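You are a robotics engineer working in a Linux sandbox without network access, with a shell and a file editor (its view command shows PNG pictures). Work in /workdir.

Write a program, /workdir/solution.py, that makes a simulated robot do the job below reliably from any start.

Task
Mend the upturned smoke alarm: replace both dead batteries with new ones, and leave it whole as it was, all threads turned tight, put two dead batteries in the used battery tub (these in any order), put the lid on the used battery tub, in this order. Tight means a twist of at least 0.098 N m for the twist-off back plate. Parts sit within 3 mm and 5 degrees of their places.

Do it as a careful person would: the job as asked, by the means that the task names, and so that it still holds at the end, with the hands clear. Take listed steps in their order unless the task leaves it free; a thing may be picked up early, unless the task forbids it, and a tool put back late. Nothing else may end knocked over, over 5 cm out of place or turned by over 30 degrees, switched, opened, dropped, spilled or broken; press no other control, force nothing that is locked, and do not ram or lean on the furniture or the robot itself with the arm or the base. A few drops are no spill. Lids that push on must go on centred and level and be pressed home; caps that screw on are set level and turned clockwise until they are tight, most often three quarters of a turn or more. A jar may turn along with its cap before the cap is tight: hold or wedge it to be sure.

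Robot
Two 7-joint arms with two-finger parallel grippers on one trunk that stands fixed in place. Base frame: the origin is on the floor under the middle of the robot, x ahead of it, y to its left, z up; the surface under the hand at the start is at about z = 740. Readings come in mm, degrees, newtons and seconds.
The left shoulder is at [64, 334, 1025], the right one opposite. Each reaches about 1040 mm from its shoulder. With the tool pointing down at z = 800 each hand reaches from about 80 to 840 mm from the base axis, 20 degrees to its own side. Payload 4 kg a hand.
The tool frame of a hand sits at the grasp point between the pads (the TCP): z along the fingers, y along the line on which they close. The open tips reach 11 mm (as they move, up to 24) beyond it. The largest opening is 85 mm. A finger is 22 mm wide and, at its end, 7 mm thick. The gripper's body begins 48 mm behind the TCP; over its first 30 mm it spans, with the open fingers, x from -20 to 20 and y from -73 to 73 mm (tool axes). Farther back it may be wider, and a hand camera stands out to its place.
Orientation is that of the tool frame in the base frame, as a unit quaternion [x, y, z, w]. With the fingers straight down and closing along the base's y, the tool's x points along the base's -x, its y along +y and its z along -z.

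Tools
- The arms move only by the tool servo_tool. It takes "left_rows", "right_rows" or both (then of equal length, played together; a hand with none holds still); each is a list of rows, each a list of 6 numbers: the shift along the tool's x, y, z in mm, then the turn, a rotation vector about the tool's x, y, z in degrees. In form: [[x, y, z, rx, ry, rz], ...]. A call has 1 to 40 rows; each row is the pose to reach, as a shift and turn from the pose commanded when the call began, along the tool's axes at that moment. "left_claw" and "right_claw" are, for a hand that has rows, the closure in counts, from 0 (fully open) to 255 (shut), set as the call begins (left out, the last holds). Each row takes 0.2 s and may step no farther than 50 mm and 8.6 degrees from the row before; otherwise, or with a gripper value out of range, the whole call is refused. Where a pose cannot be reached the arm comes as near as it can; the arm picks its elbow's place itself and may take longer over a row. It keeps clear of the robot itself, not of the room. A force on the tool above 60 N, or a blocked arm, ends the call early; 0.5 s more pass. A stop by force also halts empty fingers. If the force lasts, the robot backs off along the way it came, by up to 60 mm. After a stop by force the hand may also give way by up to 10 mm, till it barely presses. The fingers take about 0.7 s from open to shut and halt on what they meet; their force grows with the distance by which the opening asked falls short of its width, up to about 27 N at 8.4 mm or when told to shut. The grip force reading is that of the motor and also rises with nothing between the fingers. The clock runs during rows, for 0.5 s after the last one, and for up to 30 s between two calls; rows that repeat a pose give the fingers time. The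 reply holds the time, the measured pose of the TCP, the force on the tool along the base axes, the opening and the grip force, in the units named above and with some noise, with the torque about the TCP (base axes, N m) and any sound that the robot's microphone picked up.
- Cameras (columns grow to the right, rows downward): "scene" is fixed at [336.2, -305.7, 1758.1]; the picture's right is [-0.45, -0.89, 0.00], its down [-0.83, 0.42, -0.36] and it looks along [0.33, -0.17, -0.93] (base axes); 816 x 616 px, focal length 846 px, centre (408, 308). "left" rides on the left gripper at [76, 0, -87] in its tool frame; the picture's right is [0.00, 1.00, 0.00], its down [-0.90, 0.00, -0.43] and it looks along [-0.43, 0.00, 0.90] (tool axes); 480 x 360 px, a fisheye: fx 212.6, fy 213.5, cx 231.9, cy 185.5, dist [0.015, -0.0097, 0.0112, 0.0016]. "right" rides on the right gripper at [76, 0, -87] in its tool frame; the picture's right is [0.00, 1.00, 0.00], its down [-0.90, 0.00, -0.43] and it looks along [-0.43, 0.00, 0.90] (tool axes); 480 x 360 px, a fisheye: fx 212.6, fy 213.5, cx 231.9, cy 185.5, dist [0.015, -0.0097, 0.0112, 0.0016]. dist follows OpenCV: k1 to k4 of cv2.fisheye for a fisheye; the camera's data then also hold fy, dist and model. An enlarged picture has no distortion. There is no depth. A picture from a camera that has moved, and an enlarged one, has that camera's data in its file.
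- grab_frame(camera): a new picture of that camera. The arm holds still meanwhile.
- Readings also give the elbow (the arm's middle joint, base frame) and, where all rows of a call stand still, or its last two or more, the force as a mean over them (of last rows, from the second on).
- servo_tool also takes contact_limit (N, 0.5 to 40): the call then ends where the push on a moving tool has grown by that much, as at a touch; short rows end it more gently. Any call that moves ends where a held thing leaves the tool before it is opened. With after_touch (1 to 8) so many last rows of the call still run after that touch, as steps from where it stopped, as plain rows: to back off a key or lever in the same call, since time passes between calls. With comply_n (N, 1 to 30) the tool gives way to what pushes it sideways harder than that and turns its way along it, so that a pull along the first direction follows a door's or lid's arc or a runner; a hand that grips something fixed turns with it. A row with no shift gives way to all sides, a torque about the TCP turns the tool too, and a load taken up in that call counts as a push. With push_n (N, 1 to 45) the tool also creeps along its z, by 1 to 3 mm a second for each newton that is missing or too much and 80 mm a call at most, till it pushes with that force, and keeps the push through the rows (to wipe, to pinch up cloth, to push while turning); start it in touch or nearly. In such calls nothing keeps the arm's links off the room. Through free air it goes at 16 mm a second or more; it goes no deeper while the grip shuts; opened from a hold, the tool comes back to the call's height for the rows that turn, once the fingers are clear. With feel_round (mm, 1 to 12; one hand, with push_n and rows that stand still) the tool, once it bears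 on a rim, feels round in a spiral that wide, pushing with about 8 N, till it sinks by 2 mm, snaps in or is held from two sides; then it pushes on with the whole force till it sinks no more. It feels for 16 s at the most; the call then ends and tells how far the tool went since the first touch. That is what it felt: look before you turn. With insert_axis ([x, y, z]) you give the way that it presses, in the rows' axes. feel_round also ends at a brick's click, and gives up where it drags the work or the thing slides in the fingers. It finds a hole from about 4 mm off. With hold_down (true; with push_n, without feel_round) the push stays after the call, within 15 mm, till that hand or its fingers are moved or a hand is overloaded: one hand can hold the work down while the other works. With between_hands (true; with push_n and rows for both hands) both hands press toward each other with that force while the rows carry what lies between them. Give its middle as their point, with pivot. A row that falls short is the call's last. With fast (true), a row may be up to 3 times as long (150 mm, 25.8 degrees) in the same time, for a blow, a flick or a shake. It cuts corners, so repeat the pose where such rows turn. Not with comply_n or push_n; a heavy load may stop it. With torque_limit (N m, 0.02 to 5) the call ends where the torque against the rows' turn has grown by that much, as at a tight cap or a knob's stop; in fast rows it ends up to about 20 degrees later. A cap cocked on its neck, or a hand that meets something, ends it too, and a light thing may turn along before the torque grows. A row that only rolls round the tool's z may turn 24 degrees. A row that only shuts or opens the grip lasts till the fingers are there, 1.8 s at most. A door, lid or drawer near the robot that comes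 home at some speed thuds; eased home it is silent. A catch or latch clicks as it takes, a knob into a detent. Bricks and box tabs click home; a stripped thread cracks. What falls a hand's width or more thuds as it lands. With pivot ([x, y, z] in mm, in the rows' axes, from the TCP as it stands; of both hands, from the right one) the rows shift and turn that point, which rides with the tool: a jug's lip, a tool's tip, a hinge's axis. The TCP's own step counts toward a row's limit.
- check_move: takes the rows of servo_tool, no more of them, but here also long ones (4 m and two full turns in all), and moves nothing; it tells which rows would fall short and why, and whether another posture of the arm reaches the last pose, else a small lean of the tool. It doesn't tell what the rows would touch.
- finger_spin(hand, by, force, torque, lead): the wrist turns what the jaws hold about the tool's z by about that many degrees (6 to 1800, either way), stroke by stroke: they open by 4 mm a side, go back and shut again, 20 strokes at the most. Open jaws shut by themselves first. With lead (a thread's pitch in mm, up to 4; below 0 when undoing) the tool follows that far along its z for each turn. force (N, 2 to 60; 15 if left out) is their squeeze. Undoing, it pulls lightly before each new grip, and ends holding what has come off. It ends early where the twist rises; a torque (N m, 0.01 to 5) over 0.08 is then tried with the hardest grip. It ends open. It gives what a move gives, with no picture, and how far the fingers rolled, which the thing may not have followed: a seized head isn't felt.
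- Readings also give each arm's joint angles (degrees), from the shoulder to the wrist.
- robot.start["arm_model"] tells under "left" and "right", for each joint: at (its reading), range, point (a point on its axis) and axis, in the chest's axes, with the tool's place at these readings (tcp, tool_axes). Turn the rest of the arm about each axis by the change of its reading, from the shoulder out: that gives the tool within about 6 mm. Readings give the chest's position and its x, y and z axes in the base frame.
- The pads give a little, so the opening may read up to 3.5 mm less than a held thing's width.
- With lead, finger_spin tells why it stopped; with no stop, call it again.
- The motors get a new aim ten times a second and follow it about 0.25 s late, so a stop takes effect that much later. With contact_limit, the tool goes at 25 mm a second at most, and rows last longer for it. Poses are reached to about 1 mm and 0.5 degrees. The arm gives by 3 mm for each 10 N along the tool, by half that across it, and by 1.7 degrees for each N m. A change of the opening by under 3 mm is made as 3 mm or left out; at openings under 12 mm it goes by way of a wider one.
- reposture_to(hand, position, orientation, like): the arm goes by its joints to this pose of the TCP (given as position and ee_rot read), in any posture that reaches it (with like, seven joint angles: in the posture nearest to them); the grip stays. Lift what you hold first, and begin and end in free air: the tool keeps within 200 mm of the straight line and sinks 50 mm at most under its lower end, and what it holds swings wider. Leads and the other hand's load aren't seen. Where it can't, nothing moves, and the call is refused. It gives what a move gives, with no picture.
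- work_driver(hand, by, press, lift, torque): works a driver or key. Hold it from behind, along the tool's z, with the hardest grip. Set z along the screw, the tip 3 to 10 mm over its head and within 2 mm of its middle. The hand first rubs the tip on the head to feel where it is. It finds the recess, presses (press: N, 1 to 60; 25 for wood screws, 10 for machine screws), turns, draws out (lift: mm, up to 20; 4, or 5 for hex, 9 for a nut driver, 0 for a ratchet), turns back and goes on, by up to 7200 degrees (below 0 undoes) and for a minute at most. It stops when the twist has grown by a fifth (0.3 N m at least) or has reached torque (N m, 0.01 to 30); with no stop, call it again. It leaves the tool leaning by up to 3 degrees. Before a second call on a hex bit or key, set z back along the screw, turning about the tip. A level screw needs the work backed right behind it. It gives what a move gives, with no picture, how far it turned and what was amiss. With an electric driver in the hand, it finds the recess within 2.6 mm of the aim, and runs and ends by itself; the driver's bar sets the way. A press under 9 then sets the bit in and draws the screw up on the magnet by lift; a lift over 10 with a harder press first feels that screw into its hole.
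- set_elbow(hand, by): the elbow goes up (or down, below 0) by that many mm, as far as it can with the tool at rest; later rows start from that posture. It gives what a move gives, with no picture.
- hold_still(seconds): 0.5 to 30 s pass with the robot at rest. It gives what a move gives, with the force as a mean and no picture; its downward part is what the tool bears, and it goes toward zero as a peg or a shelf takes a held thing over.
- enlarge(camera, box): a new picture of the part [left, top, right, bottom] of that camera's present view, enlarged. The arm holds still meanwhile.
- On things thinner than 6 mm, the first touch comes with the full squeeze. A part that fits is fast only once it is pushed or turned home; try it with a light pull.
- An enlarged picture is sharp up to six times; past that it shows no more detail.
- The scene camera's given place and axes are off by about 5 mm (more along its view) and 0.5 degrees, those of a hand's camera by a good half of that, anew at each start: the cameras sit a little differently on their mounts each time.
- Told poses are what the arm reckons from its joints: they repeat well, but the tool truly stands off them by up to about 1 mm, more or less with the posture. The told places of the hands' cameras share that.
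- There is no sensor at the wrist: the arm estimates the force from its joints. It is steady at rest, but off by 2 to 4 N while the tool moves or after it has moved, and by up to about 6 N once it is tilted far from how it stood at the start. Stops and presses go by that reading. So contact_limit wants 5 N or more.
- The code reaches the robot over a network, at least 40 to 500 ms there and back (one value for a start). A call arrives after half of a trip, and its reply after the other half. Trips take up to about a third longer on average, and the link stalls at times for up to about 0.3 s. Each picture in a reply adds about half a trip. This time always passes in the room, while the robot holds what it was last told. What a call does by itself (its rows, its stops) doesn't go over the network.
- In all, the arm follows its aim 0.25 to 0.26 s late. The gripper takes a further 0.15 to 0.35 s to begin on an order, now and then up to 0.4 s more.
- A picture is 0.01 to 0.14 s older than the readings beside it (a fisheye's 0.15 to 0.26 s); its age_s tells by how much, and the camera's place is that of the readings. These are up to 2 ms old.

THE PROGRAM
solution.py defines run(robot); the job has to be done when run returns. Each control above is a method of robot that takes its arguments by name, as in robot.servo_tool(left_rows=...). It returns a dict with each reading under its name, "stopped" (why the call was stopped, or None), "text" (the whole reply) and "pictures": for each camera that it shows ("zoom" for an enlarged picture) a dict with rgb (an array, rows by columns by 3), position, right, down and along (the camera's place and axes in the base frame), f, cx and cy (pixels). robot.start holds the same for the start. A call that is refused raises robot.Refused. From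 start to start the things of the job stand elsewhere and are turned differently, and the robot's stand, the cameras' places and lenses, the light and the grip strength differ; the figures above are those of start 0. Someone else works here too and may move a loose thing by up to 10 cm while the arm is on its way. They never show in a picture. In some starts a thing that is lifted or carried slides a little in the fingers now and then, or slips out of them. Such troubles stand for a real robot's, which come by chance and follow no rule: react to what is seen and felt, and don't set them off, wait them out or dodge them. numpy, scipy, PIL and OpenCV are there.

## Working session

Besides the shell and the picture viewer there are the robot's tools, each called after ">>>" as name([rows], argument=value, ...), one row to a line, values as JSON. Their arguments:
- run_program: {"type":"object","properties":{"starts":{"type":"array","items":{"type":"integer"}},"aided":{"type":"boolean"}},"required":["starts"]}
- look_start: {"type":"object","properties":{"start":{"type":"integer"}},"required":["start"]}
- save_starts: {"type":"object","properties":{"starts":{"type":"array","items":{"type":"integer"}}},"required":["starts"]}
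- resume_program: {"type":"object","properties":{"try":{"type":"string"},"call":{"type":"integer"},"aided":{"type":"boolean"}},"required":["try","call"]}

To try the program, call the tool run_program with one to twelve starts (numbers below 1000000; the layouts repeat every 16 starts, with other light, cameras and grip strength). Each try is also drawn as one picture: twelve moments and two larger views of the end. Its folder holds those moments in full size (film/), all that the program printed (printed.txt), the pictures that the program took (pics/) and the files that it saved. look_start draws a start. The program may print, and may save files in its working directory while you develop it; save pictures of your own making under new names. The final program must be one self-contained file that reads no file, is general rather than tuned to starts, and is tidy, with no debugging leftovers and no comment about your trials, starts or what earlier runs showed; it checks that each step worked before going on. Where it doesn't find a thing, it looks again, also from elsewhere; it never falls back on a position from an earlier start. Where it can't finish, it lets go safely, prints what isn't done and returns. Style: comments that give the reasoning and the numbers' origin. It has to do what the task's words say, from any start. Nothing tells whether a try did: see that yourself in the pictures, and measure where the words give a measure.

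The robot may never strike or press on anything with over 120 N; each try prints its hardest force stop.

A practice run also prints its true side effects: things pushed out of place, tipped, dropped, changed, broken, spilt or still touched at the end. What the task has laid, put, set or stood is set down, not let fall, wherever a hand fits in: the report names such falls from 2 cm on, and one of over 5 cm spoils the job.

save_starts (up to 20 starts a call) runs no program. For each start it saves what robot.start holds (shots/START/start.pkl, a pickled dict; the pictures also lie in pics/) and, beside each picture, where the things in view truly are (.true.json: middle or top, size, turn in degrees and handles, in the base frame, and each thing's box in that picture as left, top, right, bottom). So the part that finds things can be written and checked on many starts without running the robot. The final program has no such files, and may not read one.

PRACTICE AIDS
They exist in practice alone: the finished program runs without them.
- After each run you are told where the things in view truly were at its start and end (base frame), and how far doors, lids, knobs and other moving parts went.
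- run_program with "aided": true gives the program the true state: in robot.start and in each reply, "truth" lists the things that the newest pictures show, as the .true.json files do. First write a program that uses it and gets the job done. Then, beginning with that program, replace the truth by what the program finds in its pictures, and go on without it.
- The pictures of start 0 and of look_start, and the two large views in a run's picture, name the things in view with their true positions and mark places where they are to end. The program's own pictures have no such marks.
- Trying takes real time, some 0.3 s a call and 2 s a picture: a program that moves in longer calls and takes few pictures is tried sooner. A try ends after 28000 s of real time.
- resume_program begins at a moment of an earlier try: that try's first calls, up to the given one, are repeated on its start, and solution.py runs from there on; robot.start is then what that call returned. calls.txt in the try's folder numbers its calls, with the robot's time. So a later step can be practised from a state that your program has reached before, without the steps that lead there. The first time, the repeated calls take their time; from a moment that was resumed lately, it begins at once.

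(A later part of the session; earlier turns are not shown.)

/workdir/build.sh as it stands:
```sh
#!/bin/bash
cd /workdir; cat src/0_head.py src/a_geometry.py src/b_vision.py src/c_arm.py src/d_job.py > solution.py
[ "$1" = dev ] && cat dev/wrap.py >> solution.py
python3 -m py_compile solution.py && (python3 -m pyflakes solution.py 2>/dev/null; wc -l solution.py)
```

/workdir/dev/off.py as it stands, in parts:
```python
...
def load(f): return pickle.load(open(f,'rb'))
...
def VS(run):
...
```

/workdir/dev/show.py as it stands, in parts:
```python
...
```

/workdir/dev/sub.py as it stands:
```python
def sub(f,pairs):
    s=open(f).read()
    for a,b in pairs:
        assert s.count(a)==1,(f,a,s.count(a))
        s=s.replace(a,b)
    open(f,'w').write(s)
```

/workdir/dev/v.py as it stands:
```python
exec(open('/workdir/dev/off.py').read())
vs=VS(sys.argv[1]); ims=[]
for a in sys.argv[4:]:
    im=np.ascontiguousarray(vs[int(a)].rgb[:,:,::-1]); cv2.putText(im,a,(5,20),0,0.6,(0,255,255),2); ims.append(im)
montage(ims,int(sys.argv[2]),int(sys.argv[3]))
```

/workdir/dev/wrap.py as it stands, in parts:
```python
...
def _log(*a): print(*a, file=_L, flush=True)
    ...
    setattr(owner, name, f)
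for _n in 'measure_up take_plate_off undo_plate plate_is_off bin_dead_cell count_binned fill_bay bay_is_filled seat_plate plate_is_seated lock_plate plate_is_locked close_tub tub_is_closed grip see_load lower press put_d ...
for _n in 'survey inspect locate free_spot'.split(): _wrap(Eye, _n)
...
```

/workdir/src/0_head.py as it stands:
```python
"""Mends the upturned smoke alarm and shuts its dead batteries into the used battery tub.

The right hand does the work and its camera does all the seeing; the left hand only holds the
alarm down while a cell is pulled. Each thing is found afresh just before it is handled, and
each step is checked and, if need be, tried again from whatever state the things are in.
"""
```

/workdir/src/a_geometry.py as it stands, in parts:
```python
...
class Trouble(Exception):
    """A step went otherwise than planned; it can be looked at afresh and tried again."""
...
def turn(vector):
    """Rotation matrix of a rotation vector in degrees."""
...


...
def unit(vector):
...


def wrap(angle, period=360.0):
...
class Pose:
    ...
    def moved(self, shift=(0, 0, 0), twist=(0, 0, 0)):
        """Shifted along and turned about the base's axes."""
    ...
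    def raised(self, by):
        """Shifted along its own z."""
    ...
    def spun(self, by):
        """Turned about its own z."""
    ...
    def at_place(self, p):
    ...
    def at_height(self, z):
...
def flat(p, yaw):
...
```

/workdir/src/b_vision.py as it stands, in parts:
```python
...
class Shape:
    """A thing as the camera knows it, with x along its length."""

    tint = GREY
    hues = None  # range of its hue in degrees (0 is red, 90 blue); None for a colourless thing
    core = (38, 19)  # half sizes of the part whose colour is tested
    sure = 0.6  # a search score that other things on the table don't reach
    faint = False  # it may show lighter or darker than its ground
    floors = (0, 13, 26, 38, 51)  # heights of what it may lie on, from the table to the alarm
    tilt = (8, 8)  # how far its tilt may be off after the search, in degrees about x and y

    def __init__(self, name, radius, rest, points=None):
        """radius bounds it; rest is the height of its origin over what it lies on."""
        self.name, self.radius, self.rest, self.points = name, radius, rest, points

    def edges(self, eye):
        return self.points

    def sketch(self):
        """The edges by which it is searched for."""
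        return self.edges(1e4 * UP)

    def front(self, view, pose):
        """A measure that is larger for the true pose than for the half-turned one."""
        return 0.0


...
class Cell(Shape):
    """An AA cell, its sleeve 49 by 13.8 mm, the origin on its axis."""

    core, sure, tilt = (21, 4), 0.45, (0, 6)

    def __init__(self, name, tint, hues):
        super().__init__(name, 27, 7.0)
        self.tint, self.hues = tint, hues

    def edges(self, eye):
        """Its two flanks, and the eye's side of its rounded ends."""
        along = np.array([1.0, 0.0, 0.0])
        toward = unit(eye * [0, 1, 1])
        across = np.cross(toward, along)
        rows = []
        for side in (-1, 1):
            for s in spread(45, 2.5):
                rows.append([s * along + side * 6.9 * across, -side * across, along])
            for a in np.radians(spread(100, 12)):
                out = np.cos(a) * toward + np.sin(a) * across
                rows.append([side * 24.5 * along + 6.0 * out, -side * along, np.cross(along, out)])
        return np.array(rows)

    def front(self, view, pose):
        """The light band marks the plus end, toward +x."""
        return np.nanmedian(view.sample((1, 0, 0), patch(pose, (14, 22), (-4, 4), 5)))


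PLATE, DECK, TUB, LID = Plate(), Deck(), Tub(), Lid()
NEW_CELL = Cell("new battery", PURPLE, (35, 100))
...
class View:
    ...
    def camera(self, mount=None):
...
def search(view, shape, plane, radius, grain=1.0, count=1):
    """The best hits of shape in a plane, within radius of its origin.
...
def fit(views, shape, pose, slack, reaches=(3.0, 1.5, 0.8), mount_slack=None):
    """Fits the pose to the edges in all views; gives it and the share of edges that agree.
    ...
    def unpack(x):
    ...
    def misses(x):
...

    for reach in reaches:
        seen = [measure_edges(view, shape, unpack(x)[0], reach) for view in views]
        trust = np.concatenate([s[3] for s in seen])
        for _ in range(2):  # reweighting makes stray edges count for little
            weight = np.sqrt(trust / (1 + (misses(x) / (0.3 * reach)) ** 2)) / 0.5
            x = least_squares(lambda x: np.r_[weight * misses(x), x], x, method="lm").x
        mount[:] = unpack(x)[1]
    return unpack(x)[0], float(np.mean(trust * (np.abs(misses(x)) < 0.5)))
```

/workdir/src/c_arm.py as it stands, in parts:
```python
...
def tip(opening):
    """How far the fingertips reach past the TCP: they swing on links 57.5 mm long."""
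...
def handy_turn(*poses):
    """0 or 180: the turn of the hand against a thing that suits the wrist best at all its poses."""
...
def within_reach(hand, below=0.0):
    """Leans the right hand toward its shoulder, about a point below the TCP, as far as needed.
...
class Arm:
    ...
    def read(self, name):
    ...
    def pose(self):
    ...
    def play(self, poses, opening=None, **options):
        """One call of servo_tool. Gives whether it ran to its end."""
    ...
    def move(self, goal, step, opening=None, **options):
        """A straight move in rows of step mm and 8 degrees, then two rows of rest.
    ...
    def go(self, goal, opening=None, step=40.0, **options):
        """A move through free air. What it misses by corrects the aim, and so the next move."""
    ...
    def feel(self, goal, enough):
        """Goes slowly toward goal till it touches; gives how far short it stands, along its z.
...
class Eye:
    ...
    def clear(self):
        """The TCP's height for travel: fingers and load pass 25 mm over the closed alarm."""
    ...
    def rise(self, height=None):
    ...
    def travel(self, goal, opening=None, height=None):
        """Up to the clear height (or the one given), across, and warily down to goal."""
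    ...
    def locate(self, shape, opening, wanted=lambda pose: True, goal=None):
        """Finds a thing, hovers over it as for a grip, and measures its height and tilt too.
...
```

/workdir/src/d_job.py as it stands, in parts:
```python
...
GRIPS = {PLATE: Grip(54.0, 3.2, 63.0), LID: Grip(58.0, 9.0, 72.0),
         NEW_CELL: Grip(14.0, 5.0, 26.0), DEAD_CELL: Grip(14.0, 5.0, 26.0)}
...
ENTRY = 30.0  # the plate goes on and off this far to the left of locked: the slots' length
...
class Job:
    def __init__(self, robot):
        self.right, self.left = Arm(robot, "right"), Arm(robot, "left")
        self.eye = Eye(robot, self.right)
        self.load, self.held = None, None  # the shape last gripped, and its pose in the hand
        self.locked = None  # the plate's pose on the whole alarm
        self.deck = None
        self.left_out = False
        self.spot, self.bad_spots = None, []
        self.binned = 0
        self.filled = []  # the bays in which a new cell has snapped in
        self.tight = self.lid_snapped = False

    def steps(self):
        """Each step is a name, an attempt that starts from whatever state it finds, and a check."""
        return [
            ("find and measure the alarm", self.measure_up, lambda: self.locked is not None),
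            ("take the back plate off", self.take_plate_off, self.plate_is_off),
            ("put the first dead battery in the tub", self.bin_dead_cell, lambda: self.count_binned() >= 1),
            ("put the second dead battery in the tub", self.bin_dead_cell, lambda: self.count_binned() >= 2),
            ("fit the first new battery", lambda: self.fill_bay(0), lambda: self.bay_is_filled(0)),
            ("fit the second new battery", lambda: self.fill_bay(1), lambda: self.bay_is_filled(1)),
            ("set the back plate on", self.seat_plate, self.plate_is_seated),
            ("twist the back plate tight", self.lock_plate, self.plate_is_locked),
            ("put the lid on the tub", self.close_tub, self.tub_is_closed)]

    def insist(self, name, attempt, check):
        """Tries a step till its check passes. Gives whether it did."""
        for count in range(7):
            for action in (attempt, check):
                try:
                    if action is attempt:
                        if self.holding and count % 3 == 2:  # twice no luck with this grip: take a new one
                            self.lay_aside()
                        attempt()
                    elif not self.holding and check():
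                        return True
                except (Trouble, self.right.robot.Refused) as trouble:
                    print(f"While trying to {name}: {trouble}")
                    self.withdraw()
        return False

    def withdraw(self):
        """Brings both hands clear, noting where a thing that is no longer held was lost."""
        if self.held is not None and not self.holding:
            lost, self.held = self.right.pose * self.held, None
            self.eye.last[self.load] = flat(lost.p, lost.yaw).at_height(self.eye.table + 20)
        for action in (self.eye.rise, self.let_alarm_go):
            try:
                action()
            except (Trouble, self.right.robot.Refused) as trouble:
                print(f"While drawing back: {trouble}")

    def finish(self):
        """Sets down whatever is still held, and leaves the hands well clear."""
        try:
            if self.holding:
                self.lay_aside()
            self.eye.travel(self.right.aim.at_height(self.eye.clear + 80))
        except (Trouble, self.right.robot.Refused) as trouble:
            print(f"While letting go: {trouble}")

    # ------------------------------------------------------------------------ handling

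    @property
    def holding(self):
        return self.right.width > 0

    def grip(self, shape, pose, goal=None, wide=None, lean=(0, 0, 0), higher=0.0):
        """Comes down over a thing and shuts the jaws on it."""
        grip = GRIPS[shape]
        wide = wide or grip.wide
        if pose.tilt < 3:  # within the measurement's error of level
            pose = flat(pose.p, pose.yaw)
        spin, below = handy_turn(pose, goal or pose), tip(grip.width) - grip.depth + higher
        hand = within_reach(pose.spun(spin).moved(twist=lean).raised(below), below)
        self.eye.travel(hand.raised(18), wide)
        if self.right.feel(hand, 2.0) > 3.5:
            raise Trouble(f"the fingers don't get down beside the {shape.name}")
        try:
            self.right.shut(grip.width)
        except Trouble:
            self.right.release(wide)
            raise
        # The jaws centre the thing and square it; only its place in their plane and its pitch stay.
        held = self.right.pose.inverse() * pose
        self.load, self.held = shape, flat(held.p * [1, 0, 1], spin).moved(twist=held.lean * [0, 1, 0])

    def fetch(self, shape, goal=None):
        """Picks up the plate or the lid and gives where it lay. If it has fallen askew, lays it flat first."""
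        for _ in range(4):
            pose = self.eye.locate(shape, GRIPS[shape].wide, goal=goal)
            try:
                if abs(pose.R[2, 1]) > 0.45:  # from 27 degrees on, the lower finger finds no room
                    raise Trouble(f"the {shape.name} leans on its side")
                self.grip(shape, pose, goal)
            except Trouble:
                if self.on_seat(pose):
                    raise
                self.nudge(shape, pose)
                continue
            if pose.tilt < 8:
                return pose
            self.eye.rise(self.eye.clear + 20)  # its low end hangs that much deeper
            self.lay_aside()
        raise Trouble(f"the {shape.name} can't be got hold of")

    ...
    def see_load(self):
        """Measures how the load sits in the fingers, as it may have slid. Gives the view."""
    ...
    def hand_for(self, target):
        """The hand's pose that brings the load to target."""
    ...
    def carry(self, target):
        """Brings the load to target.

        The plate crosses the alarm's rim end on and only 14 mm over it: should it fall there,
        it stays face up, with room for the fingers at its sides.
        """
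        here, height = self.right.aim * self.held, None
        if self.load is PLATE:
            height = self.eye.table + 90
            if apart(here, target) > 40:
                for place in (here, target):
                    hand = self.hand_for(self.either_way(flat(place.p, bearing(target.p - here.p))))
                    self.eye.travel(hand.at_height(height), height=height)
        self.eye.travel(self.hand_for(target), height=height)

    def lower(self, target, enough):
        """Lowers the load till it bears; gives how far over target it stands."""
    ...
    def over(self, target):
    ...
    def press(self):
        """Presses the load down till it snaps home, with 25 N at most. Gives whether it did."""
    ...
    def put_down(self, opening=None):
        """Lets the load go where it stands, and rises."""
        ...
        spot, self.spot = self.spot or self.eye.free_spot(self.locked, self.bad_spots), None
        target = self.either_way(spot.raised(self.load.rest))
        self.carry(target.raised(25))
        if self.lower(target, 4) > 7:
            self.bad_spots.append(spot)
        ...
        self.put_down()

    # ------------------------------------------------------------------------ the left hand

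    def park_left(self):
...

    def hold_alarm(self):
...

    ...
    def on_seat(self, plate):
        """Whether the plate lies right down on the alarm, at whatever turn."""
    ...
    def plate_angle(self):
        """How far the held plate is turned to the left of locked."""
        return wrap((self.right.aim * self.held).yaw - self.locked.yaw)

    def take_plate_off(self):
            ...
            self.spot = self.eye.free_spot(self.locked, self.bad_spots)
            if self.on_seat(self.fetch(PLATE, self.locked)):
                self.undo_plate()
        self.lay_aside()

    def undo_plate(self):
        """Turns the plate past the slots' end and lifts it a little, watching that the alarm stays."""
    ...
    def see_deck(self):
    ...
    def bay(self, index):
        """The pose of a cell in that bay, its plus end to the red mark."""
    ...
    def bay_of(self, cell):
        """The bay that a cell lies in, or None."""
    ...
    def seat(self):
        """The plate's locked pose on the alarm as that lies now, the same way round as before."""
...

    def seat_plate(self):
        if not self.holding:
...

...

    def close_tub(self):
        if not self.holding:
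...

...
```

View /workdir/v1.png

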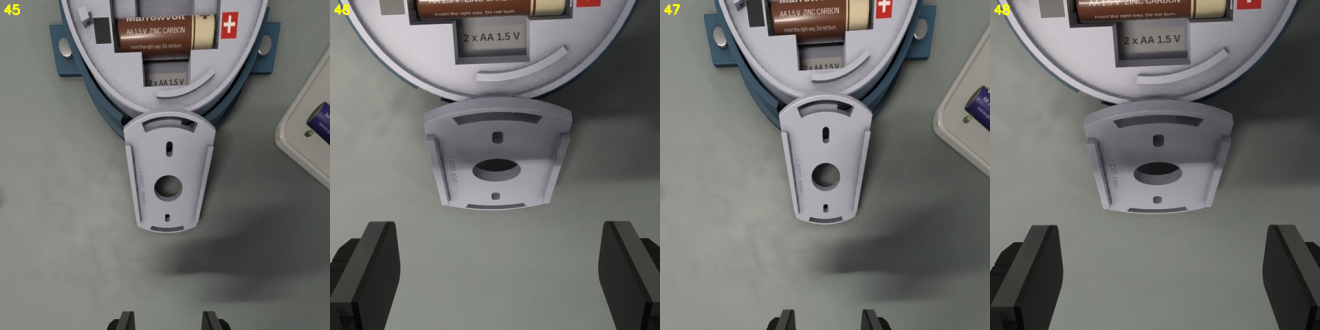

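```bash
cd /workdir && grep -n -B7 "locate TROUBLE" runs/029_start72/log.txt runs/028_start*/log.txt | grep "view\|fit\|<  inspect" | cut -c1-170 | head -20; cat > dev/t2.py <<'E'
exec(open('/workdir/dev/off.py').read())
def stereo(above, views, shape, pose, table=739.7):
    line = pose.p - above.camera().p
    heights = table + shape.rest + np.arange(0, 60, 2.5)
    out=[]
    for more in ((0,) if pose.tilt < 8 else (0, -8, 8, 16)):
        t0=time.time()
        start = pose.moved(twist=more*unit(pose.lean))
        p = max((start.moved(line * (z - pose.p[2]) / line[2]) for z in heights),
                   key=lambda plane: sum(search(view, shape, plane, 2)[0].score for view in [above]+views))
        sc=[search(view, shape, p, 2)[0].score for view in [above]+views]
        p = p.at_place(search(views[-1], shape, p, 8)[0].pose.p)
        q, agreement = fit([above] + views, shape, p, [3, 3, 3, *shape.tilt, 3], (3.0, 3.0, 1.5, 0.8))
        print('  ',more,np.round(sc,2),p.p,'->',q.p,q.lean,round(agreement,2),round(time.time()-t0,1))
VV=VS('029_start73')
for a,b,p in ((45,46,[565.2,-422.2,762.5]),(47,48,[565.5,-422.3,759.5])):
    print([ (t['centre'],t['tilt']) for t in VV[a].truth if 'twist' in t['name']])
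    stereo(VV[a],[VV[b]],PLATE,flat(p,-1.2).moved(twist=[0,-30,0]))
E
python3 dev/t2.py; python3 dev/v.py 029_start70 4 330 53 54 55 56; cp v.png v1.png;  python3 dev/v.py 029_start71 4 330 36 37 38 39
```

```text
runs/029_start72/log.txt-257-      #142 view 34
runs/029_start72/log.txt-258-<  inspect ( [ 551.  -419.4  766. ] y179.4 l[ -7.3 -30.3])
runs/029_start72/log.txt-259-    fit back plate 1 [ 551.2 -419.6  766.2] y179.9 l[ -7.3 -30.3] q0.64  TRUE d=[-0.8 -0.6  3.2] dy=177.9 tilt 25
runs/029_start72/log.txt-261-      #144 view 35
runs/029_start72/log.txt-262-    fit back plate 2 [ 553.6 -419.5  759.5] y1.4 l[ -1.6 -30.6] q0.48  TRUE d=[ 1.6 -0.5 -3.5] dy=-0.6 tilt 25
runs/029_start72/log.txt-468-      #253 view 55
runs/029_start72/log.txt-469-<  inspect ( [ 568.7 -420.2  759.7] y-4.4 l[ -0. -30.])
runs/029_start72/log.txt-470-    fit back plate 1 [ 569.1 -420.8  759.9] y-1.7 l[ -0. -30.] q0.44  TRUE d=[ 0.1 -0.8 -9.1] dy=-179.7 tilt 142
runs/029_start72/log.txt-472-      #255 view 56
runs/029_start72/log.txt-473-    fit back plate 2 [ 568.2 -420.7  762.1] y178.6 l[  1.  -28.9] q0.39  TRUE d=[-0.8 -0.7 -6.9] dy=0.6 tilt 142
runs/029_start72/log.txt-481-      #257 view 57
runs/029_start72/log.txt-482-<  inspect ( [ 569.2 -420.7  757.2] y178.6 l[  5.4 -27.9])
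runs/029_start72/log.txt-483-    fit back plate 1 [ 569.7 -420.5  757.5] y179.4 l[  5.4 -27.9] q0.35  TRUE d=[  0.7  -0.5 -11.5] dy=1.4 tilt 142
runs/029_start72/log.txt-485-      #259 view 58
runs/029_start72/log.txt-486-    fit back plate 2 [ 570.  -417.9  769.1] y-179.4 l[  3.5 -29.4] q0.22  TRUE d=[1.  2.1 0.1] dy=2.6 tilt 142
runs/029_start72/log.txt-494-      #261 view 59
runs/029_start72/log.txt-495-<  inspect ( [ 569.2 -420.4  759. ] y-4.4 l[ -0. -30.])
runs/029_start72/log.txt-496-    fit back plate 1 [ 569.3 -420.5  759.1] y-1.7 l[ -0. -30.] q0.39  TRUE d=[ 0.3 -0.5 -9.9] dy=-179.7 tilt 142
runs/029_start72/log.txt-498-      #263 view 60
runs/029_start72/log.txt-499-    fit back plate 2 [ 568.1 -420.5  762.3] y178.4 l[  0.1 -29. ] q0.40  TRUE d=[-0.9 -0.5 -6.7] dy=0.4 tilt 142
[([565.0, -421.0, 771.0], 37)]
   0 [0.88 0.42] [ 563.48 -422.16  761.2 ] -> [ 564.01 -422.21  762.83] [  1.57 -30.1   -0.  ] 0.46 5.0
   -8 [0.71 0.35] [ 562.32 -422.1   763.58] -> [ 563.08 -422.2   763.63] [  3.12 -23.84   0.  ] 0.38 5.1
   8 [0.92 0.92] [ 564.66 -421.99  774.7 ] -> [ 563.39 -422.13  771.54] [  0.61 -37.34   0.  ] 0.98 4.9
   16 [0.64 0.34] [ 568.03 -421.06  780.81] -> [ 566.35 -422.09  777.56] [  0.13 -41.6    0.  ] 0.36 4.9
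[([565.0, -421.0, 771.0], 37)]
   0 [0.84 0.5 ] [ 565.92 -421.28  765.21] -> [ 565.96 -422.21  763.94] [  1.05 -29.18  -0.  ] 0.34 5.1
   -8 [0.73 0.39] [ 562.96 -422.19  766.45] -> [ 563.19 -422.23  765.15] [  1.66 -22.37   0.  ] 0.42 5.0
   8 [0.93 0.91] [ 565.72 -422.22  775.93] -> [ 565.48 -422.06  775.82] [  0.47 -38.28  -0.  ] 0.6 5.1
   16 [0.64 0.34] [ 562.75 -422.13  773.26] -> [ 564.   -422.14  774.63] [ -0.4  -43.99  -0.  ] 0.35 5.2
```

View /workdir/v.png

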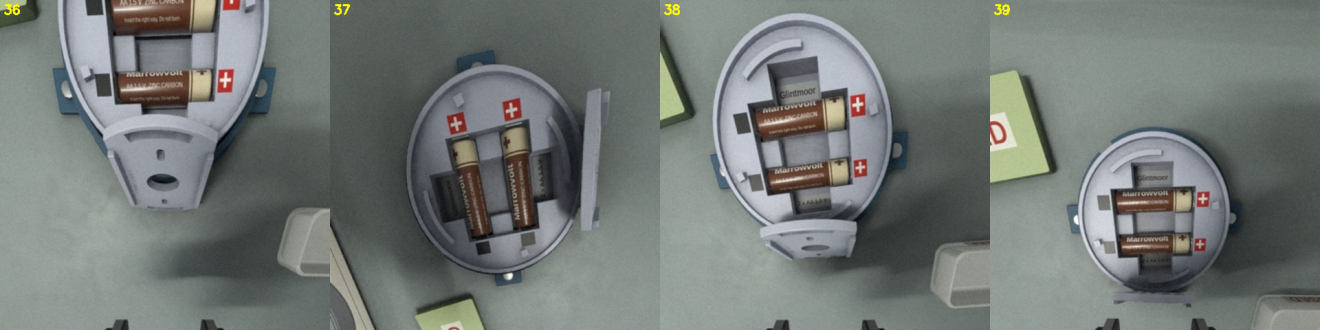

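```bash
cd /workdir && cat > dev/t3.py <<'E'
exec(open('/workdir/dev/off.py').read())
import re, os
from multiprocessing import Pool
cv2.setNumThreads(1)
num=r'\s*(-?[\d.]+)'
cases=[]
for d in sorted(glob.glob('/workdir/runs/02[789]_start*')):
    L=open(d+'/log.txt').read().split('\n'); last=None
    for i,l in enumerate(L):
        m=re.search(r'view (\d+)',l)
        if m: last=int(m.group(1))
        m=re.match(r'\s+fit (back plate|lid) 1 \['+num*3+r'\s*\] y(-?[\d.]+) l\['+num*2+r'\s*\].* tilt (\d+)',l)
        if m and 8<=int(m.group(8))<90 and any('fit %s 2'%m.group(1) in x for x in L[i+1:i+6]):
            g=m.groups(); cases.append((os.path.basename(d),last,g[0],[float(x) for x in g[1:7]],int(g[7])))
cases=[c for k,c in enumerate(cases) if sum(1 for e in cases[:k] if e[0]==c[0] and e[4]==c[4])<3]
def one(c):
    VV=VS(c[0]); above,views=VV[c[1]],[VV[c[1]+1]]; shape=PLATE if c[2]=='back plate' else LID
    pose=flat(c[3][:3],c[3][3]).moved(twist=[*c[3][4:6],0])
    T=[t for t in above.truth+views[0].truth if ('twist' if shape is PLATE else 'green tub') in t['name']][0]
    line = pose.p - above.camera().p
    heights = 739.7 + shape.rest + np.arange(0, 60, 2.5)
    out='%s %d %s T%d init %.0f'%(c[0],c[1],c[2][:5],c[4],pose.tilt); t0=time.time()
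    res=[]
    for more in (0,-5,5,-10,10):
        start = pose.moved(twist=more*unit(pose.lean+1e-9))
        p = max((start.moved(line * (z - pose.p[2]) / line[2]) for z in heights),
                   key=lambda plane: sum(search(view, shape, plane, 1)[0].score for view in views))
        p = p.at_place(search(views[-1], shape, p, 8)[0].pose.p)
        q, a = fit([above] + views, shape, p, [3, 3, 3, *shape.tilt, 3], (3.0, 3.0, 1.5, 0.8))
        res.append((a,q)); out+=' | %.2f z%+.1f t%+.0f'%(a,q.p[2]-T['centre'][2],q.tilt-T['tilt'])
    return out+' %.0fs'%(time.time()-t0)
with Pool(4) as P:
    for r in P.imap(one,cases): print(r,flush=True)
E
nproc; python3 dev/t3.py
```

```text
2
027_start61 61 lid T9 init 0 | 0.72 z+6.9 t-3 | 0.72 z+6.8 t-3 | 0.72 z+6.9 t-3 | 0.72 z+6.9 t-3 | 0.72 z+7.0 t-3 36s
027_start61 64 lid T22 init 0 | 0.60 z+2.5 t-7 | 0.78 z+4.6 t-2 | 0.42 z-0.6 t-13 | 0.78 z+4.5 t-2 | 0.33 z-1.9 t-18 36s
028_start66 38 back  T26 init 22 | 0.93 z-0.1 t-0 | 0.93 z-0.1 t-0 | 0.93 z-0.1 t-0 | 0.34 z+2.1 t-1 | 0.41 z-2.5 t+9 25s
028_start66 56 back  T38 init 34 | 0.95 z+0.9 t-0 | 0.40 z-8.4 t-3 | 0.98 z+0.9 t-0 | 0.36 z-4.6 t-9 | 0.49 z+0.5 t+3 25s
028_start66 59 back  T36 init 33 | 0.97 z+0.8 t+0 | 0.35 z-8.7 t-5 | 0.97 z+0.9 t+0 | 0.30 z-0.0 t-10 | 0.38 z-2.0 t+6 25s
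028_start66 62 back  T27 init 28 | 0.88 z+0.6 t+0 | 0.89 z+0.6 t+0 | 0.53 z-0.0 t+5 | 0.28 z-2.2 t-5 | 0.34 z-2.1 t+12 25s
028_start66 65 back  T26 init 21 | 0.86 z+0.3 t+0 | 0.45 z-3.3 t-8 | 0.87 z+0.3 t+0 | 0.41 z-1.5 t-8 | 0.46 z-1.5 t+3 25s
028_start66 68 back  T26 init 29 | 0.57 z-0.5 t+1 | 0.92 z+0.4 t-0 | 0.27 z+7.5 t+7 | 0.88 z+0.4 t-1 | 0.38 z-2.1 t+12 25s
028_start66 71 back  T25 init 0 | 0.31 z+7.4 t-3 | 0.30 z+6.1 t+0 | 0.25 z+0.0 t-23 | 0.32 z+2.6 t-3 | 0.29 z+2.0 t-16 25s
028_start66 73 back  T25 init 30 | 0.96 z+0.8 t-0 | 0.95 z+0.8 t-0 | 0.45 z-0.7 t+8 | 0.42 z+4.2 t-4 | 0.23 z-9.5 t+15 25s
028_start66 85 lid T25 init 23 | 0.86 z+4.5 t+0 | 0.87 z+4.4 t+0 | 0.87 z+4.5 t+0 | 0.87 z+4.4 t+0 | 0.79 z+4.8 t+1 36s
028_start66 88 lid T24 init 23 | 0.82 z+4.9 t-1 | 0.82 z+4.9 t-1 | 0.82 z+4.9 t-1 | 0.82 z+4.9 t-1 | 0.55 z+4.4 t+4 37s
028_start66 91 lid T23 init 23 | 0.82 z+4.5 t-0 | 0.82 z+4.5 t-0 | 0.82 z+4.5 t-0 | 0.82 z+4.5 t-0 | 0.72 z+4.9 t+0 36s
028_start66 94 lid T22 init 23 | 0.84 z+5.6 t+0 | 0.84 z+5.6 t+0 | 0.84 z+5.7 t+0 | 0.84 z+5.6 t+0 | 0.83 z+5.7 t+0 36s
028_start66 97 lid T22 init 23 | 0.80 z+5.5 t+0 | 0.80 z+5.5 t+0 | 0.78 z+5.6 t+0 | 0.80 z+5.5 t+0 | 0.68 z+6.3 t+2 36s
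028_start66 100 lid T22 init 23 | 0.82 z+5.2 t+0 | 0.82 z+5.2 t+0 | 0.82 z+5.2 t+0 | 0.82 z+5.2 t+0 | 0.72 z+5.6 t+1 36s
028_start66 136 lid T23 init 0 | 0.48 z+9.4 t-7 | 0.63 z+7.6 t-3 | 0.43 z+10.8 t-10 | 0.64 z+7.0 t-3 | 0.36 z+13.6 t-15 36s
028_start66 142 lid T23 init 23 | 0.82 z+5.3 t-1 | 0.82 z+5.3 t-1 | 0.82 z+5.3 t-1 | 0.82 z+5.3 t-1 | 0.55 z+4.7 t+5 36s
028_start69 37 back  T9 init 0 | 0.95 z+0.6 t+0 | 0.95 z+0.6 t+0 | 0.95 z+0.6 t+0 | 0.95 z+0.6 t+0 | 0.95 z+0.5 t+0 26s
028_start69 39 back  T9 init 0 | 0.93 z+0.8 t+0 | 0.93 z+0.8 t+0 | 0.92 z+0.8 t+0 | 0.93 z+0.8 t+0 | 0.92 z+0.7 t+0 26s
028_start69 41 back  T9 init 0 | 0.91 z+1.1 t+1 | 0.91 z+1.1 t+1 | 0.91 z+1.1 t+0 | 0.92 z+1.2 t+1 | 0.91 z+1.1 t+1 26s
029_start70 40 back  T26 init 30 | 0.93 z+0.6 t+1 | 0.93 z+0.5 t+1 | 0.48 z-3.3 t+6 | 0.44 z-5.1 t-6 | 0.29 z+1.0 t+12 25s
029_start72 23 back  T26 init 21 | 0.55 z-6.0 t-2 | 0.48 z-5.1 t-7 | 0.95 z+0.9 t-0 | 0.51 z-1.4 t-11 | 0.47 z+1.2 t+2 25s
029_start72 34 back  T25 init 31 | 0.49 z-3.5 t+6 | 0.96 z+0.0 t+0 | 0.27 z+6.7 t+9 | 0.30 z+5.3 t-3 | 0.37 z-2.6 t+14 26s
029_start72 36 back  T25 init 30 | 0.52 z-3.7 t+6 | 0.96 z-0.1 t+0 | 0.54 z-3.7 t+6 | 0.28 z+5.1 t-4 | 0.41 z-2.6 t+14 25s
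029_start73 45 back  T37 init 30 | 0.39 z-9.4 t-7 | 0.30 z-3.6 t-11 | 0.42 z+6.6 t-1 | 0.39 z-0.5 t-14 | 0.83 z+0.7 t+0 25s
029_start73 47 back  T37 init 30 | 0.34 z-7.0 t-8 | 0.38 z-7.1 t-12 | 0.98 z-0.0 t+0 | 0.37 z-2.8 t-15 | 0.60 z+4.8 t+1 21s
029_start73 49 back  T37 init 30 | 0.38 z-8.9 t-7 | 0.39 z-5.8 t-11 | 0.99 z+0.6 t+0 | 0.36 z-2.4 t-14 | 0.61 z+5.4 t+1 20s
```

```bash
cd /workdir && cp -r src src_bak_030 && cat > /tmp/e.py <<'E'
exec(open('dev/sub.py').read())
sub('src/b_vision.py', [
('''    tilt = (8, 8)  # how far its tilt may be off after the search, in degrees about x and y
''','''    tilt = (8, 8)  # how far its tilt may be off after the search, in degrees about x and y
    level = 3  # a measured tilt under this lies within the measurement's error of level
'''),
('core, sure, tilt = (21, 4), 0.45, (0, 6)', 'core, sure, tilt, level = (21, 4), 0.45, (0, 6), 7'),
('''    return unpack(x)[0], float(np.mean(trust * (np.abs(misses(x)) < 0.5)))
''','''    return unpack(x)[0], float(np.mean(trust * (np.abs(misses(x)) < 0.5)))


def triangulate(above, views, shape, pose, heights):
    """Like fit, for a pose found in the view from above that may lie at any of these heights."""
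    line = pose.p - above.camera().p
    pose = max((pose.moved(line * (z - pose.p[2]) / line[2]) for z in heights),
               key=lambda plane: sum(search(view, shape, plane, 1)[0].score for view in views))
    pose = pose.at_place(search(views[-1], shape, pose, 8)[0].pose.p)
    return fit([above] + views, shape, pose, [3, 3, 3, *shape.tilt, 3], (3.0, 3.0, 1.5, 0.8))
''')])
sub('src/c_arm.py', [
('''        line = pose.p - above.camera().p
        heights = self.table + shape.rest + np.arange(0, 60, 2.5)
        pose = max((pose.moved(line * (z - pose.p[2]) / line[2]) for z in heights),
                   key=lambda plane: sum(search(view, shape, plane, 1)[0].score for view in views))
        pose = pose.at_place(search(views[-1], shape, pose, 8)[0].pose.p)
        pose, agreement = fit([above] + views, shape, pose, [3, 3, 3, *shape.tilt, 3], (3.0, 3.0, 1.5, 0.8))
''','''        starts = [pose]
        if pose.tilt > 5:  # one picture tells a tilt only to about 10 degrees
            starts += [pose.moved(twist=more * unit(pose.lean)) for more in (-10, -5, 5, 10)]
        heights = self.table + shape.rest + np.arange(0, 60, 2.5)
        pose, agreement = max((triangulate(above, views, shape, start, heights) for start in starts),
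                              key=lambda result: result[1])
''')])
s = open('src/d_job.py').read()
a = s.index('    def insist('); b = s.index('    # ------------------------------------------------------------------------ handling')
s = s[:a] + '''    def insist(self, name, attempt, check):
        """Tries a step till its check passes. Gives whether it did."""
        for count in range(7):
            # After twice no luck with one grip, the thing is laid down and taken anew.
            if self.holding and count % 3 == 2 and not self.goes_well(name, self.lay_aside):
                self.withdraw()
            if not self.goes_well(name, attempt):
                self.withdraw()
            if not self.holding and self.goes_well(name, check):
                return True
        return False

    def goes_well(self, name, action):
        """Whether an action neither runs into trouble, which is printed, nor gives False."""
        try:
            result = action()
        except (Trouble, self.right.robot.Refused) as trouble:
            print(f"While trying to {name}: {trouble}")
            return False
        return result is None or result

    def withdraw(self):
        """Brings both hands clear, noting where a thing that is no longer held was lost."""
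        if self.held is not None and not self.holding:
            lost, self.held = self.right.pose * self.held, None
            self.eye.last[self.load] = flat(lost.p, lost.yaw).at_height(self.eye.table + 20)
        self.goes_well("draw back", self.eye.rise)
        self.goes_well("draw back", self.let_alarm_go)

    def finish(self):
        """Sets down whatever is still held, and leaves the hands well clear."""
        for action in (self.lay_aside, self.lay_down_here):
            if self.holding:
                self.goes_well("let go", action)
        self.goes_well("draw back", lambda: self.eye.rise(self.eye.clear + 80))

''' + s[b:]
a = s.index('    def seat_plate('); b = s.index('    def close_tub(')
s = s[:a] + '''    def close_alarm(self):
        """A cell that has snapped in with one end high meets the plate: the cell then pops out of
        its clip, or the plate locks at a wrong turn. So after either, the cells are pressed level.
        """
        self.tight = False
        if self.misfit:
            self.take_plate_off()
            self.press_cells()
            self.misfit = False
        self.seat_plate()
        plate = self.eye.locate(PLATE, GRIPS[PLATE].wide)
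        if not self.on_seat(plate) or not -5 < wrap(plate.yaw - self.locked.yaw) < ENTRY + 8:
            raise Trouble("the plate doesn't lie on its seat")
        self.misfit = True  # till the check shows otherwise, which ends the step
        if "pop" in self.right.heard:
            raise Trouble("a cell has popped out of its clip")
        self.lock_plate(plate)

    def press_cells(self):
        """Presses on each cell with the shut fingers, and once more if it pops as they leave it."""
        self.see_deck()
        for index in (0, 1):
            top = self.bay(index).raised(NEW_CELL.rest)
            hand = within_reach(top.spun(handy_turn(top)).raised(tip(0)), tip(0))
            for _ in range(3):
                self.eye.travel(hand.raised(10), 0)
                self.right.heard = ""
                self.right.feel(hand.raised(-8), 11)
                self.press()
                self.right.go(hand.raised(10), step=5.0)
                if "pop" not in self.right.heard:
                    break
            else:
                raise Trouble("a cell doesn't stay in its clip")

    def seat_plate(self):
        if not self.holding:
            self.fetch(PLATE, self.seat().spun(ENTRY))
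        self.carry(self.seat().spun(ENTRY).raised(12))
        # Plate and rim in one picture: the camera's remaining error drops out of their offset.
        self.deck = fit([self.see_load()], DECK.rim, self.deck, [1, 1, 0, 0, 0, 0])[0]
        target = self.seat().spun(ENTRY)
        self.right.go(self.hand_for(target.raised(7)))
        if self.lower(target, 2) > 2:  # it rests on the studs or the guides, which stand 4 mm high
            self.right.play([self.right.aim] * 3, push_n=10, feel_round=3)
            self.see_load()
            if self.over(target) > 2:
                raise Trouble("the plate doesn't drop over the studs")
        self.put_down()

    def lock_plate(self, plate):
        """Twists to 0.45 N m: the 0.098 asked, with room for twice the torque estimate's scatter."""
        self.grip(PLATE, plate, self.locked)
        try:
            twists = [self.right.read("ft_torque")[2]]
            while not self.tight and self.plate_angle() > -10:  # at the stop, 0.6 degrees add 0.3 N m
                self.right.move(self.right.aim.spun(-np.clip(self.plate_angle() - 1, 0.6, 7)), 5.0)
                twists.append(self.right.read("ft_torque")[2])
                self.tight = twists[-1] - np.median(twists[:-1]) > 0.45
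        finally:
            if self.holding:
                self.put_down()

    def alarm_is_closed(self):
        """The twist was felt, nothing has come loose, and the plate sits as it did at the start."""
        if not self.tight or "pop" in self.right.heard:
            return False
        plate = self.eye.locate(PLATE, GRIPS[PLATE].wide)
        return self.on_seat(plate) and abs(wrap(plate.yaw - self.locked.yaw)) < 4.5

''' + s[b:]
open('src/d_job.py', 'w').write(s)
sub('src/d_job.py', [
('''            ("set the back plate on", self.seat_plate, self.plate_is_seated),
            ("twist the back plate tight", self.lock_plate, self.plate_is_locked),
''','''            ("put the back plate on and twist it tight", self.close_alarm, self.alarm_is_closed),
'''),
('self.tight = self.lid_snapped = False', 'self.misfit = self.tight = self.lid_snapped = False'),
('''        if pose.tilt < 3:  # within the measurement's error of level
''','''        if pose.tilt < shape.level:
'''),
('''        """Picks up the plate or the lid and gives where it lay. If it has fallen askew, lays it flat first."""''',
 '''        """Picks up the plate or the lid: undoes it if it is on the alarm, lays it flat first if it has fallen askew."""'''),
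('''            if pose.tilt < 8:
                return pose
''','''            if self.on_seat(pose):
                self.undo_plate()
            if pose.tilt < 8:
                return
'''),
('''            if self.on_seat(self.fetch(PLATE, self.locked)):
                self.undo_plate()
''','''            self.fetch(PLATE, self.locked)
'''),
('''        return wrap((self.right.aim * self.held).yaw - self.locked.yaw)''','''        return wrap((self.right.aim * self.held).yaw - self.locked.yaw, 180)'''),
('''    # ------------------------------------------------------------------------ the left hand
''','''    def lay_down_here(self):
        """The last resort: lowers the load onto whatever lies below it."""
        self.lower((self.right.aim * self.held).at_height(self.eye.table + self.load.rest), 100)
        self.put_down()

    # ------------------------------------------------------------------------ the left hand
'''),
('''        The plate crosses the alarm's rim end on and only 14 mm over it: should it fall there,
        it stays face up, with room for the fingers at its sides.
''','''        The plate crosses the alarm's rim end on and only 14 mm over it: should it fall there,
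        it most likely stays face up, with room for the fingers at its sides.
'''),
])
sub('dev/wrap.py', [('seat_plate plate_is_seated lock_plate plate_is_locked','close_alarm press_cells seat_plate lock_plate alarm_is_closed lay_down_here')])
E
python3 /tmp/e.py && ./build.sh dev && cat dev/fault.py
```

```text
1346 solution.py

# ======================================================================== DEV ONLY: drops
import os as _os
_rng = np.random.default_rng(int.from_bytes(_os.urandom(4), 'little'))
_F = dict(grips=0, since=0, plan={})
for _g in FAULT_GRIPS:
    _F['plan'][_g] = (int(_rng.choice(FAULT_CALLS[_g])), float(_rng.uniform(0.25, 1.0)))
_log('FAULTS', _F['plan'], _os.getcwd())
_shut = Arm.shut
def _shut2(self, width):
    _shut(self, width); _F['since'] = 0
    key = {54.0: 'plate', 58.0: 'lid'}.get(width) or ('new' if _F.get('new') else 'dead')
    _F['key'] = key + str(_F.get('n' + key, 1))
Arm.shut = _shut2
def _mark(name, key, n):
    g = getattr(Job, name)
    def f(self, *a):
        _F['new'] = key == 'new'; _F['n' + key] = n(self, *a); return g(self, *a)
    setattr(Job, name, f)
_mark('take_plate_off', 'plate', lambda s: 1); _mark('seat_plate', 'plate', lambda s: 2); _mark('lock_plate', 'plate', lambda s: 3)
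_mark('bin_dead_cell', 'dead', lambda s: s.binned + 1); _mark('fill_bay', 'new', lambda s, i: i + 1)
_get = _R.__getattr__
def _get2(s, n):
    f = _get(s, n)
    if n != 'servo_tool': return f
    def h(**k):
        if 'right_rows' in k and _F.get('key') in _F['plan'] and k.get('right_claw') != 255:
            _F['since'] += 1
            call, frac = _F['plan'][_F['key']]
            if _F['since'] == call:
                del _F['plan'][_F['key']]
                rows = k['right_rows']; m = max(1, int(round((len(rows) - 2) * frac)))
                r = f(right_rows=rows[:m])
                _log('DROP', _F['key'], r['right_position'])
                f(right_rows=[[0] * 6], right_claw=int((85.4 - r['right_opening'] - 5) / 0.337))
                f(right_rows=[[0] * 6] * 3)
                r = dict(f(right_rows=[[0] * 6], right_claw=255)); r['stopped'] = 'the held thing left the tool'
                return r
        return f(**k)
    return h
_R.__getattr__ = _get2
```

```bash
cd /workdir && cat > dev/pitch.py <<'E'

# DEV ONLY: grips new cells with a pitch error
import os as _os
_rng = np.random.default_rng(int.from_bytes(_os.urandom(4), 'little'))
_grip = Job.grip
def _grip2(self, shape, pose, *a, **k):
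    if shape is NEW_CELL and self.bay_of(pose) is None:
        NEW_CELL.level = 0
        th = float(_rng.choice([-1, 1]) * _rng.uniform(2.5, 5)); _log('PITCH', th)
        pose = flat(pose.p, pose.yaw); pose = pose.moved(twist=th * pose.R[:, 1])
    return _grip(self, shape, pose, *a, **k)
Job.grip = _grip2
E
./build.sh dev; cat dev/pitch.py >> solution.py
```

```text
1346 solution.py
```

>>> run_program(starts=[75,79,80,81], aided=true)

```text
start 75: the program ran to its end; ended at 552 s after 336 calls; force stops 0; side effects: none; picture: runs/036_start75/film.png
truly, at the start (base frame, mm): fresh battery middle [637.0, -640.0, 751.0], turned -61.0 degrees; fresh battery middle [678.0, -616.0, 751.0], turned 119.0 degrees; twist-off back plate middle [650.0, -420.0, 795.0], turned -90.0 degrees; used battery tub top [389.0, -260.0, 744.0], turned -139.0 degrees; used battery tub middle [389.0, -260.0, 758.0], turned -139.0 degrees; yellow terminal plug middle [546.0, -93.0, 756.0], turned -90.0 degrees; orange terminal plug middle [546.0, -41.0, 756.0], turned -90.0 degrees; white terminal plug middle [546.0, 11.0, 756.0], turned -90.0 degrees; red fuse carrier middle [604.0, -93.0, 756.0], turned -90.0 degrees; red fuse carrier middle [604.0, -41.0, 756.0], turned -90.0 degrees; blue terminal plug middle [546.0, 63.0, 756.0], turned -90.0 degrees; grey relay middle [604.0, 11.0, 758.0], turned -90.0 degrees; grey relay middle [604.0, 63.0, 758.0], turned -90.0 degrees; wing nut middle [662.0, -93.0, 755.0], turned -90.0 degrees; brass thumb nut middle [662.0, -41.0, 753.0], turned -90.0 degrees; dark parts holder middle [645.0, -15.0, 748.0], turned -90.0 degrees
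truly, at the end (base frame, mm): fresh battery middle [635.0, -420.0, 783.0], turned -92.0 degrees; fresh battery middle [664.0, -421.0, 783.0], turned -92.0 degrees; twist-off back plate middle [650.0, -420.0, 795.0], turned -93.0 degrees; used battery tub top [390.0, -260.0, 744.0], turned -139.0 degrees; used battery tub middle [390.0, -260.0, 758.0], turned -139.0 degrees; green tub lid middle [390.0, -260.0, 773.0], turned 41.0 degrees; yellow terminal plug middle [546.0, -93.0, 756.0], turned -90.0 degrees; orange terminal plug middle [546.0, -41.0, 756.0], turned -90.0 degrees; red fuse carrier middle [604.0, -93.0, 756.0], turned -90.0 degrees; blue terminal plug middle [546.0, 63.0, 756.0], turned -90.0 degrees; upturned smoke alarm middle [650.0, -420.0, 771.0], turned -92.0 degrees; white terminal plug middle [546.0, 11.0, 756.0], turned -90.0 degrees; red fuse carrier middle [604.0, -41.0, 756.0], turned -90.0 degrees; wing nut middle [662.0, -93.0, 755.0], turned -90.0 degrees; grey relay middle [604.0, 63.0, 758.0], turned -90.0 degrees; grey relay middle [604.0, 11.0, 758.0], turned -90.0 degrees
While trying to put the back plate on and twist it tight: a cell has popped out of its clip
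The job is done.

start 79: the program ran to its end; ended at 616 s after 329 calls; force stops 0; side effects: none; picture: runs/036_start79/film.png
truly, at the start (base frame, mm): fresh battery middle [558.0, -598.0, 751.0], turned -53.0 degrees; fresh battery middle [596.0, -570.0, 751.0], turned 127.0 degrees; twist-off back plate middle [650.0, -420.0, 795.0], turned -90.0 degrees; dead battery middle [665.0, -421.0, 783.0], turned -90.0 degrees; used battery tub top [500.0, -338.0, 744.0], turned 48.0 degrees; used battery tub middle [500.0, -338.0, 758.0], turned 48.0 degrees; white terminal plug middle [546.0, 11.0, 756.0], turned -90.0 degrees; orange terminal plug middle [546.0, -41.0, 756.0], turned -90.0 degrees; blue terminal plug middle [546.0, 63.0, 756.0], turned -90.0 degrees; yellow terminal plug middle [546.0, -93.0, 756.0], turned -90.0 degrees; grey relay middle [604.0, 11.0, 758.0], turned -90.0 degrees; red fuse carrier middle [604.0, -41.0, 756.0], turned -90.0 degrees; grey relay middle [604.0, 63.0, 758.0], turned -90.0 degrees; red fuse carrier middle [604.0, -93.0, 756.0], turned -90.0 degrees; small clear tray middle [577.0, -584.0, 746.0], turned -53.0 degrees; dark parts holder middle [645.0, -15.0, 748.0], turned -90.0 degrees
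truly, at the end (base frame, mm): fresh battery middle [665.0, -421.0, 783.0], turned -92.0 degrees; fresh battery middle [636.0, -420.0, 783.0], turned -92.0 degrees; twist-off back plate middle [650.0, -420.0, 795.0], turned -90.0 degrees; used battery tub top [502.0, -338.0, 744.0], turned 48.0 degrees; used battery tub middle [502.0, -338.0, 758.0], turned 48.0 degrees; green tub lid middle [502.0, -338.0, 773.0], turned 48.0 degrees; upturned smoke alarm middle [650.0, -420.0, 771.0], turned -92.0 degrees; yellow terminal plug middle [546.0, -93.0, 756.0], turned -90.0 degrees; red fuse carrier middle [604.0, -93.0, 756.0], turned -90.0 degrees; small clear tray middle [577.0, -584.0, 746.0], turned -54.0 degrees; blue terminal plug middle [546.0, 63.0, 756.0], turned -90.0 degrees; wing nut middle [662.0, -93.0, 755.0], turned -90.0 degrees; white terminal plug middle [546.0, 11.0, 756.0], turned -90.0 degrees; orange terminal plug middle [546.0, -41.0, 756.0], turned -90.0 degrees; red fuse carrier middle [604.0, -41.0, 756.0], turned -90.0 degrees; grey relay middle [604.0, 63.0, 758.0], turned -90.0 degrees
While trying to put the back plate on and twist it tight: a cell has popped out of its clip
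The job is done.

start 80: the program ran to its end; ended at 517 s after 263 calls; force stops 0; side effects: none; picture: runs/036_start80/film.png
truly, at the start (base frame, mm): fresh battery middle [664.0, -639.0, 751.0], turned -53.0 degrees; fresh battery middle [702.0, -610.0, 751.0], turned 127.0 degrees; twist-off back plate middle [700.0, -420.0, 795.0], turned -90.0 degrees; dead battery middle [714.0, -421.0, 783.0], turned -90.0 degrees; used battery tub top [693.0, -233.0, 744.0], turned 92.0 degrees; used battery tub middle [693.0, -233.0, 758.0], turned 92.0 degrees; orange terminal plug middle [596.0, -41.0, 756.0], turned -90.0 degrees; yellow terminal plug middle [596.0, -93.0, 756.0], turned -90.0 degrees; white terminal plug middle [596.0, 11.0, 756.0], turned -90.0 degrees; blue terminal plug middle [596.0, 63.0, 756.0], turned -90.0 degrees; red fuse carrier middle [654.0, -41.0, 756.0], turned -90.0 degrees; red fuse carrier middle [654.0, -93.0, 756.0], turned -90.0 degrees; grey relay middle [654.0, 11.0, 758.0], turned -90.0 degrees; grey relay middle [654.0, 63.0, 758.0], turned -90.0 degrees; upturned smoke alarm middle [700.0, -420.0, 771.0], turned -90.0 degrees; dark parts holder middle [695.0, -15.0, 748.0], turned -90.0 degrees
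truly, at the end (base frame, mm): fresh battery middle [685.0, -420.0, 783.0], turned -91.0 degrees; fresh battery middle [714.0, -421.0, 783.0], turned -91.0 degrees; twist-off back plate middle [700.0, -420.0, 795.0], turned -93.0 degrees; used battery tub top [691.0, -233.0, 744.0], turned 92.0 degrees; used battery tub middle [691.0, -233.0, 758.0], turned 92.0 degrees; green tub lid middle [691.0, -233.0, 773.0], turned -88.0 degrees; red fuse carrier middle [654.0, -93.0, 756.0], turned -90.0 degrees; wing nut middle [712.0, -93.0, 755.0], turned -90.0 degrees; upturned smoke alarm middle [700.0, -420.0, 771.0], turned -92.0 degrees; yellow terminal plug middle [596.0, -93.0, 756.0], turned -90.0 degrees; display unit middle [783.0, -67.0, 757.0], turned -90.0 degrees; brass thumb nut middle [712.0, -41.0, 753.0], turned -90.0 degrees; red fuse carrier middle [654.0, -41.0, 756.0], turned -90.0 degrees; orange terminal plug middle [596.0, -41.0, 756.0], turned -90.0 degrees; dark parts holder middle [695.0, -15.0, 748.0], turned -90.0 degrees; grey relay middle [654.0, 11.0, 758.0], turned -90.0 degrees
The job is done.

start 81: the program ran to its end; ended at 564 s after 323 calls; force stops 0; side effects: none; picture: runs/036_start81/film.png
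truly, at the start (base frame, mm): fresh battery middle [583.0, -548.0, 751.0], turned -97.0 degrees; fresh battery middle [631.0, -555.0, 751.0], turned 83.0 degrees; twist-off back plate middle [650.0, -420.0, 795.0], turned -90.0 degrees; dead battery middle [665.0, -421.0, 783.0], turned -90.0 degrees; used battery tub top [573.0, -245.0, 744.0], turned -117.0 degrees; used battery tub middle [573.0, -245.0, 758.0], turned -117.0 degrees; yellow terminal plug middle [546.0, -93.0, 756.0], turned -90.0 degrees; orange terminal plug middle [546.0, -41.0, 756.0], turned -90.0 degrees; white terminal plug middle [546.0, 11.0, 756.0], turned -90.0 degrees; red fuse carrier middle [604.0, -93.0, 756.0], turned -90.0 degrees; red fuse carrier middle [604.0, -41.0, 756.0], turned -90.0 degrees; blue terminal plug middle [546.0, 63.0, 756.0], turned -90.0 degrees; grey relay middle [604.0, 11.0, 758.0], turned -90.0 degrees; grey relay middle [604.0, 63.0, 758.0], turned -90.0 degrees; wing nut middle [662.0, -93.0, 755.0], turned -90.0 degrees; brass thumb nut middle [662.0, -41.0, 753.0], turned -90.0 degrees
truly, at the end (base frame, mm): fresh battery middle [636.0, -420.0, 783.0], turned -91.0 degrees; fresh battery middle [665.0, -421.0, 783.0], turned -92.0 degrees; twist-off back plate middle [650.0, -420.0, 795.0], turned -92.0 degrees; used battery tub top [572.0, -246.0, 744.0], turned -116.0 degrees; used battery tub middle [572.0, -246.0, 758.0], turned -116.0 degrees; green tub lid middle [572.0, -246.0, 773.0], turned -116.0 degrees; yellow terminal plug middle [546.0, -93.0, 756.0], turned -90.0 degrees; red fuse carrier middle [604.0, -93.0, 756.0], turned -90.0 degrees; upturned smoke alarm middle [650.0, -420.0, 771.0], turned -91.0 degrees; wing nut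 middle [662.0, -93.0, 755.0], turned -90.0 degrees; orange terminal plug middle [546.0, -41.0, 756.0], turned -90.0 degrees; red fuse carrier middle [604.0, -41.0, 756.0], turned -90.0 degrees; brass thumb nut middle [662.0, -41.0, 753.0], turned -90.0 degrees; display unit middle [733.0, -67.0, 757.0], turned -90.0 degrees; dark parts holder middle [645.0, -15.0, 748.0], turned -90.0 degrees; grey relay middle [604.0, 11.0, 758.0], turned -90.0 degrees
While trying to put the back plate on and twist it tight: a cell has popped out of its clip
The job is done.
```

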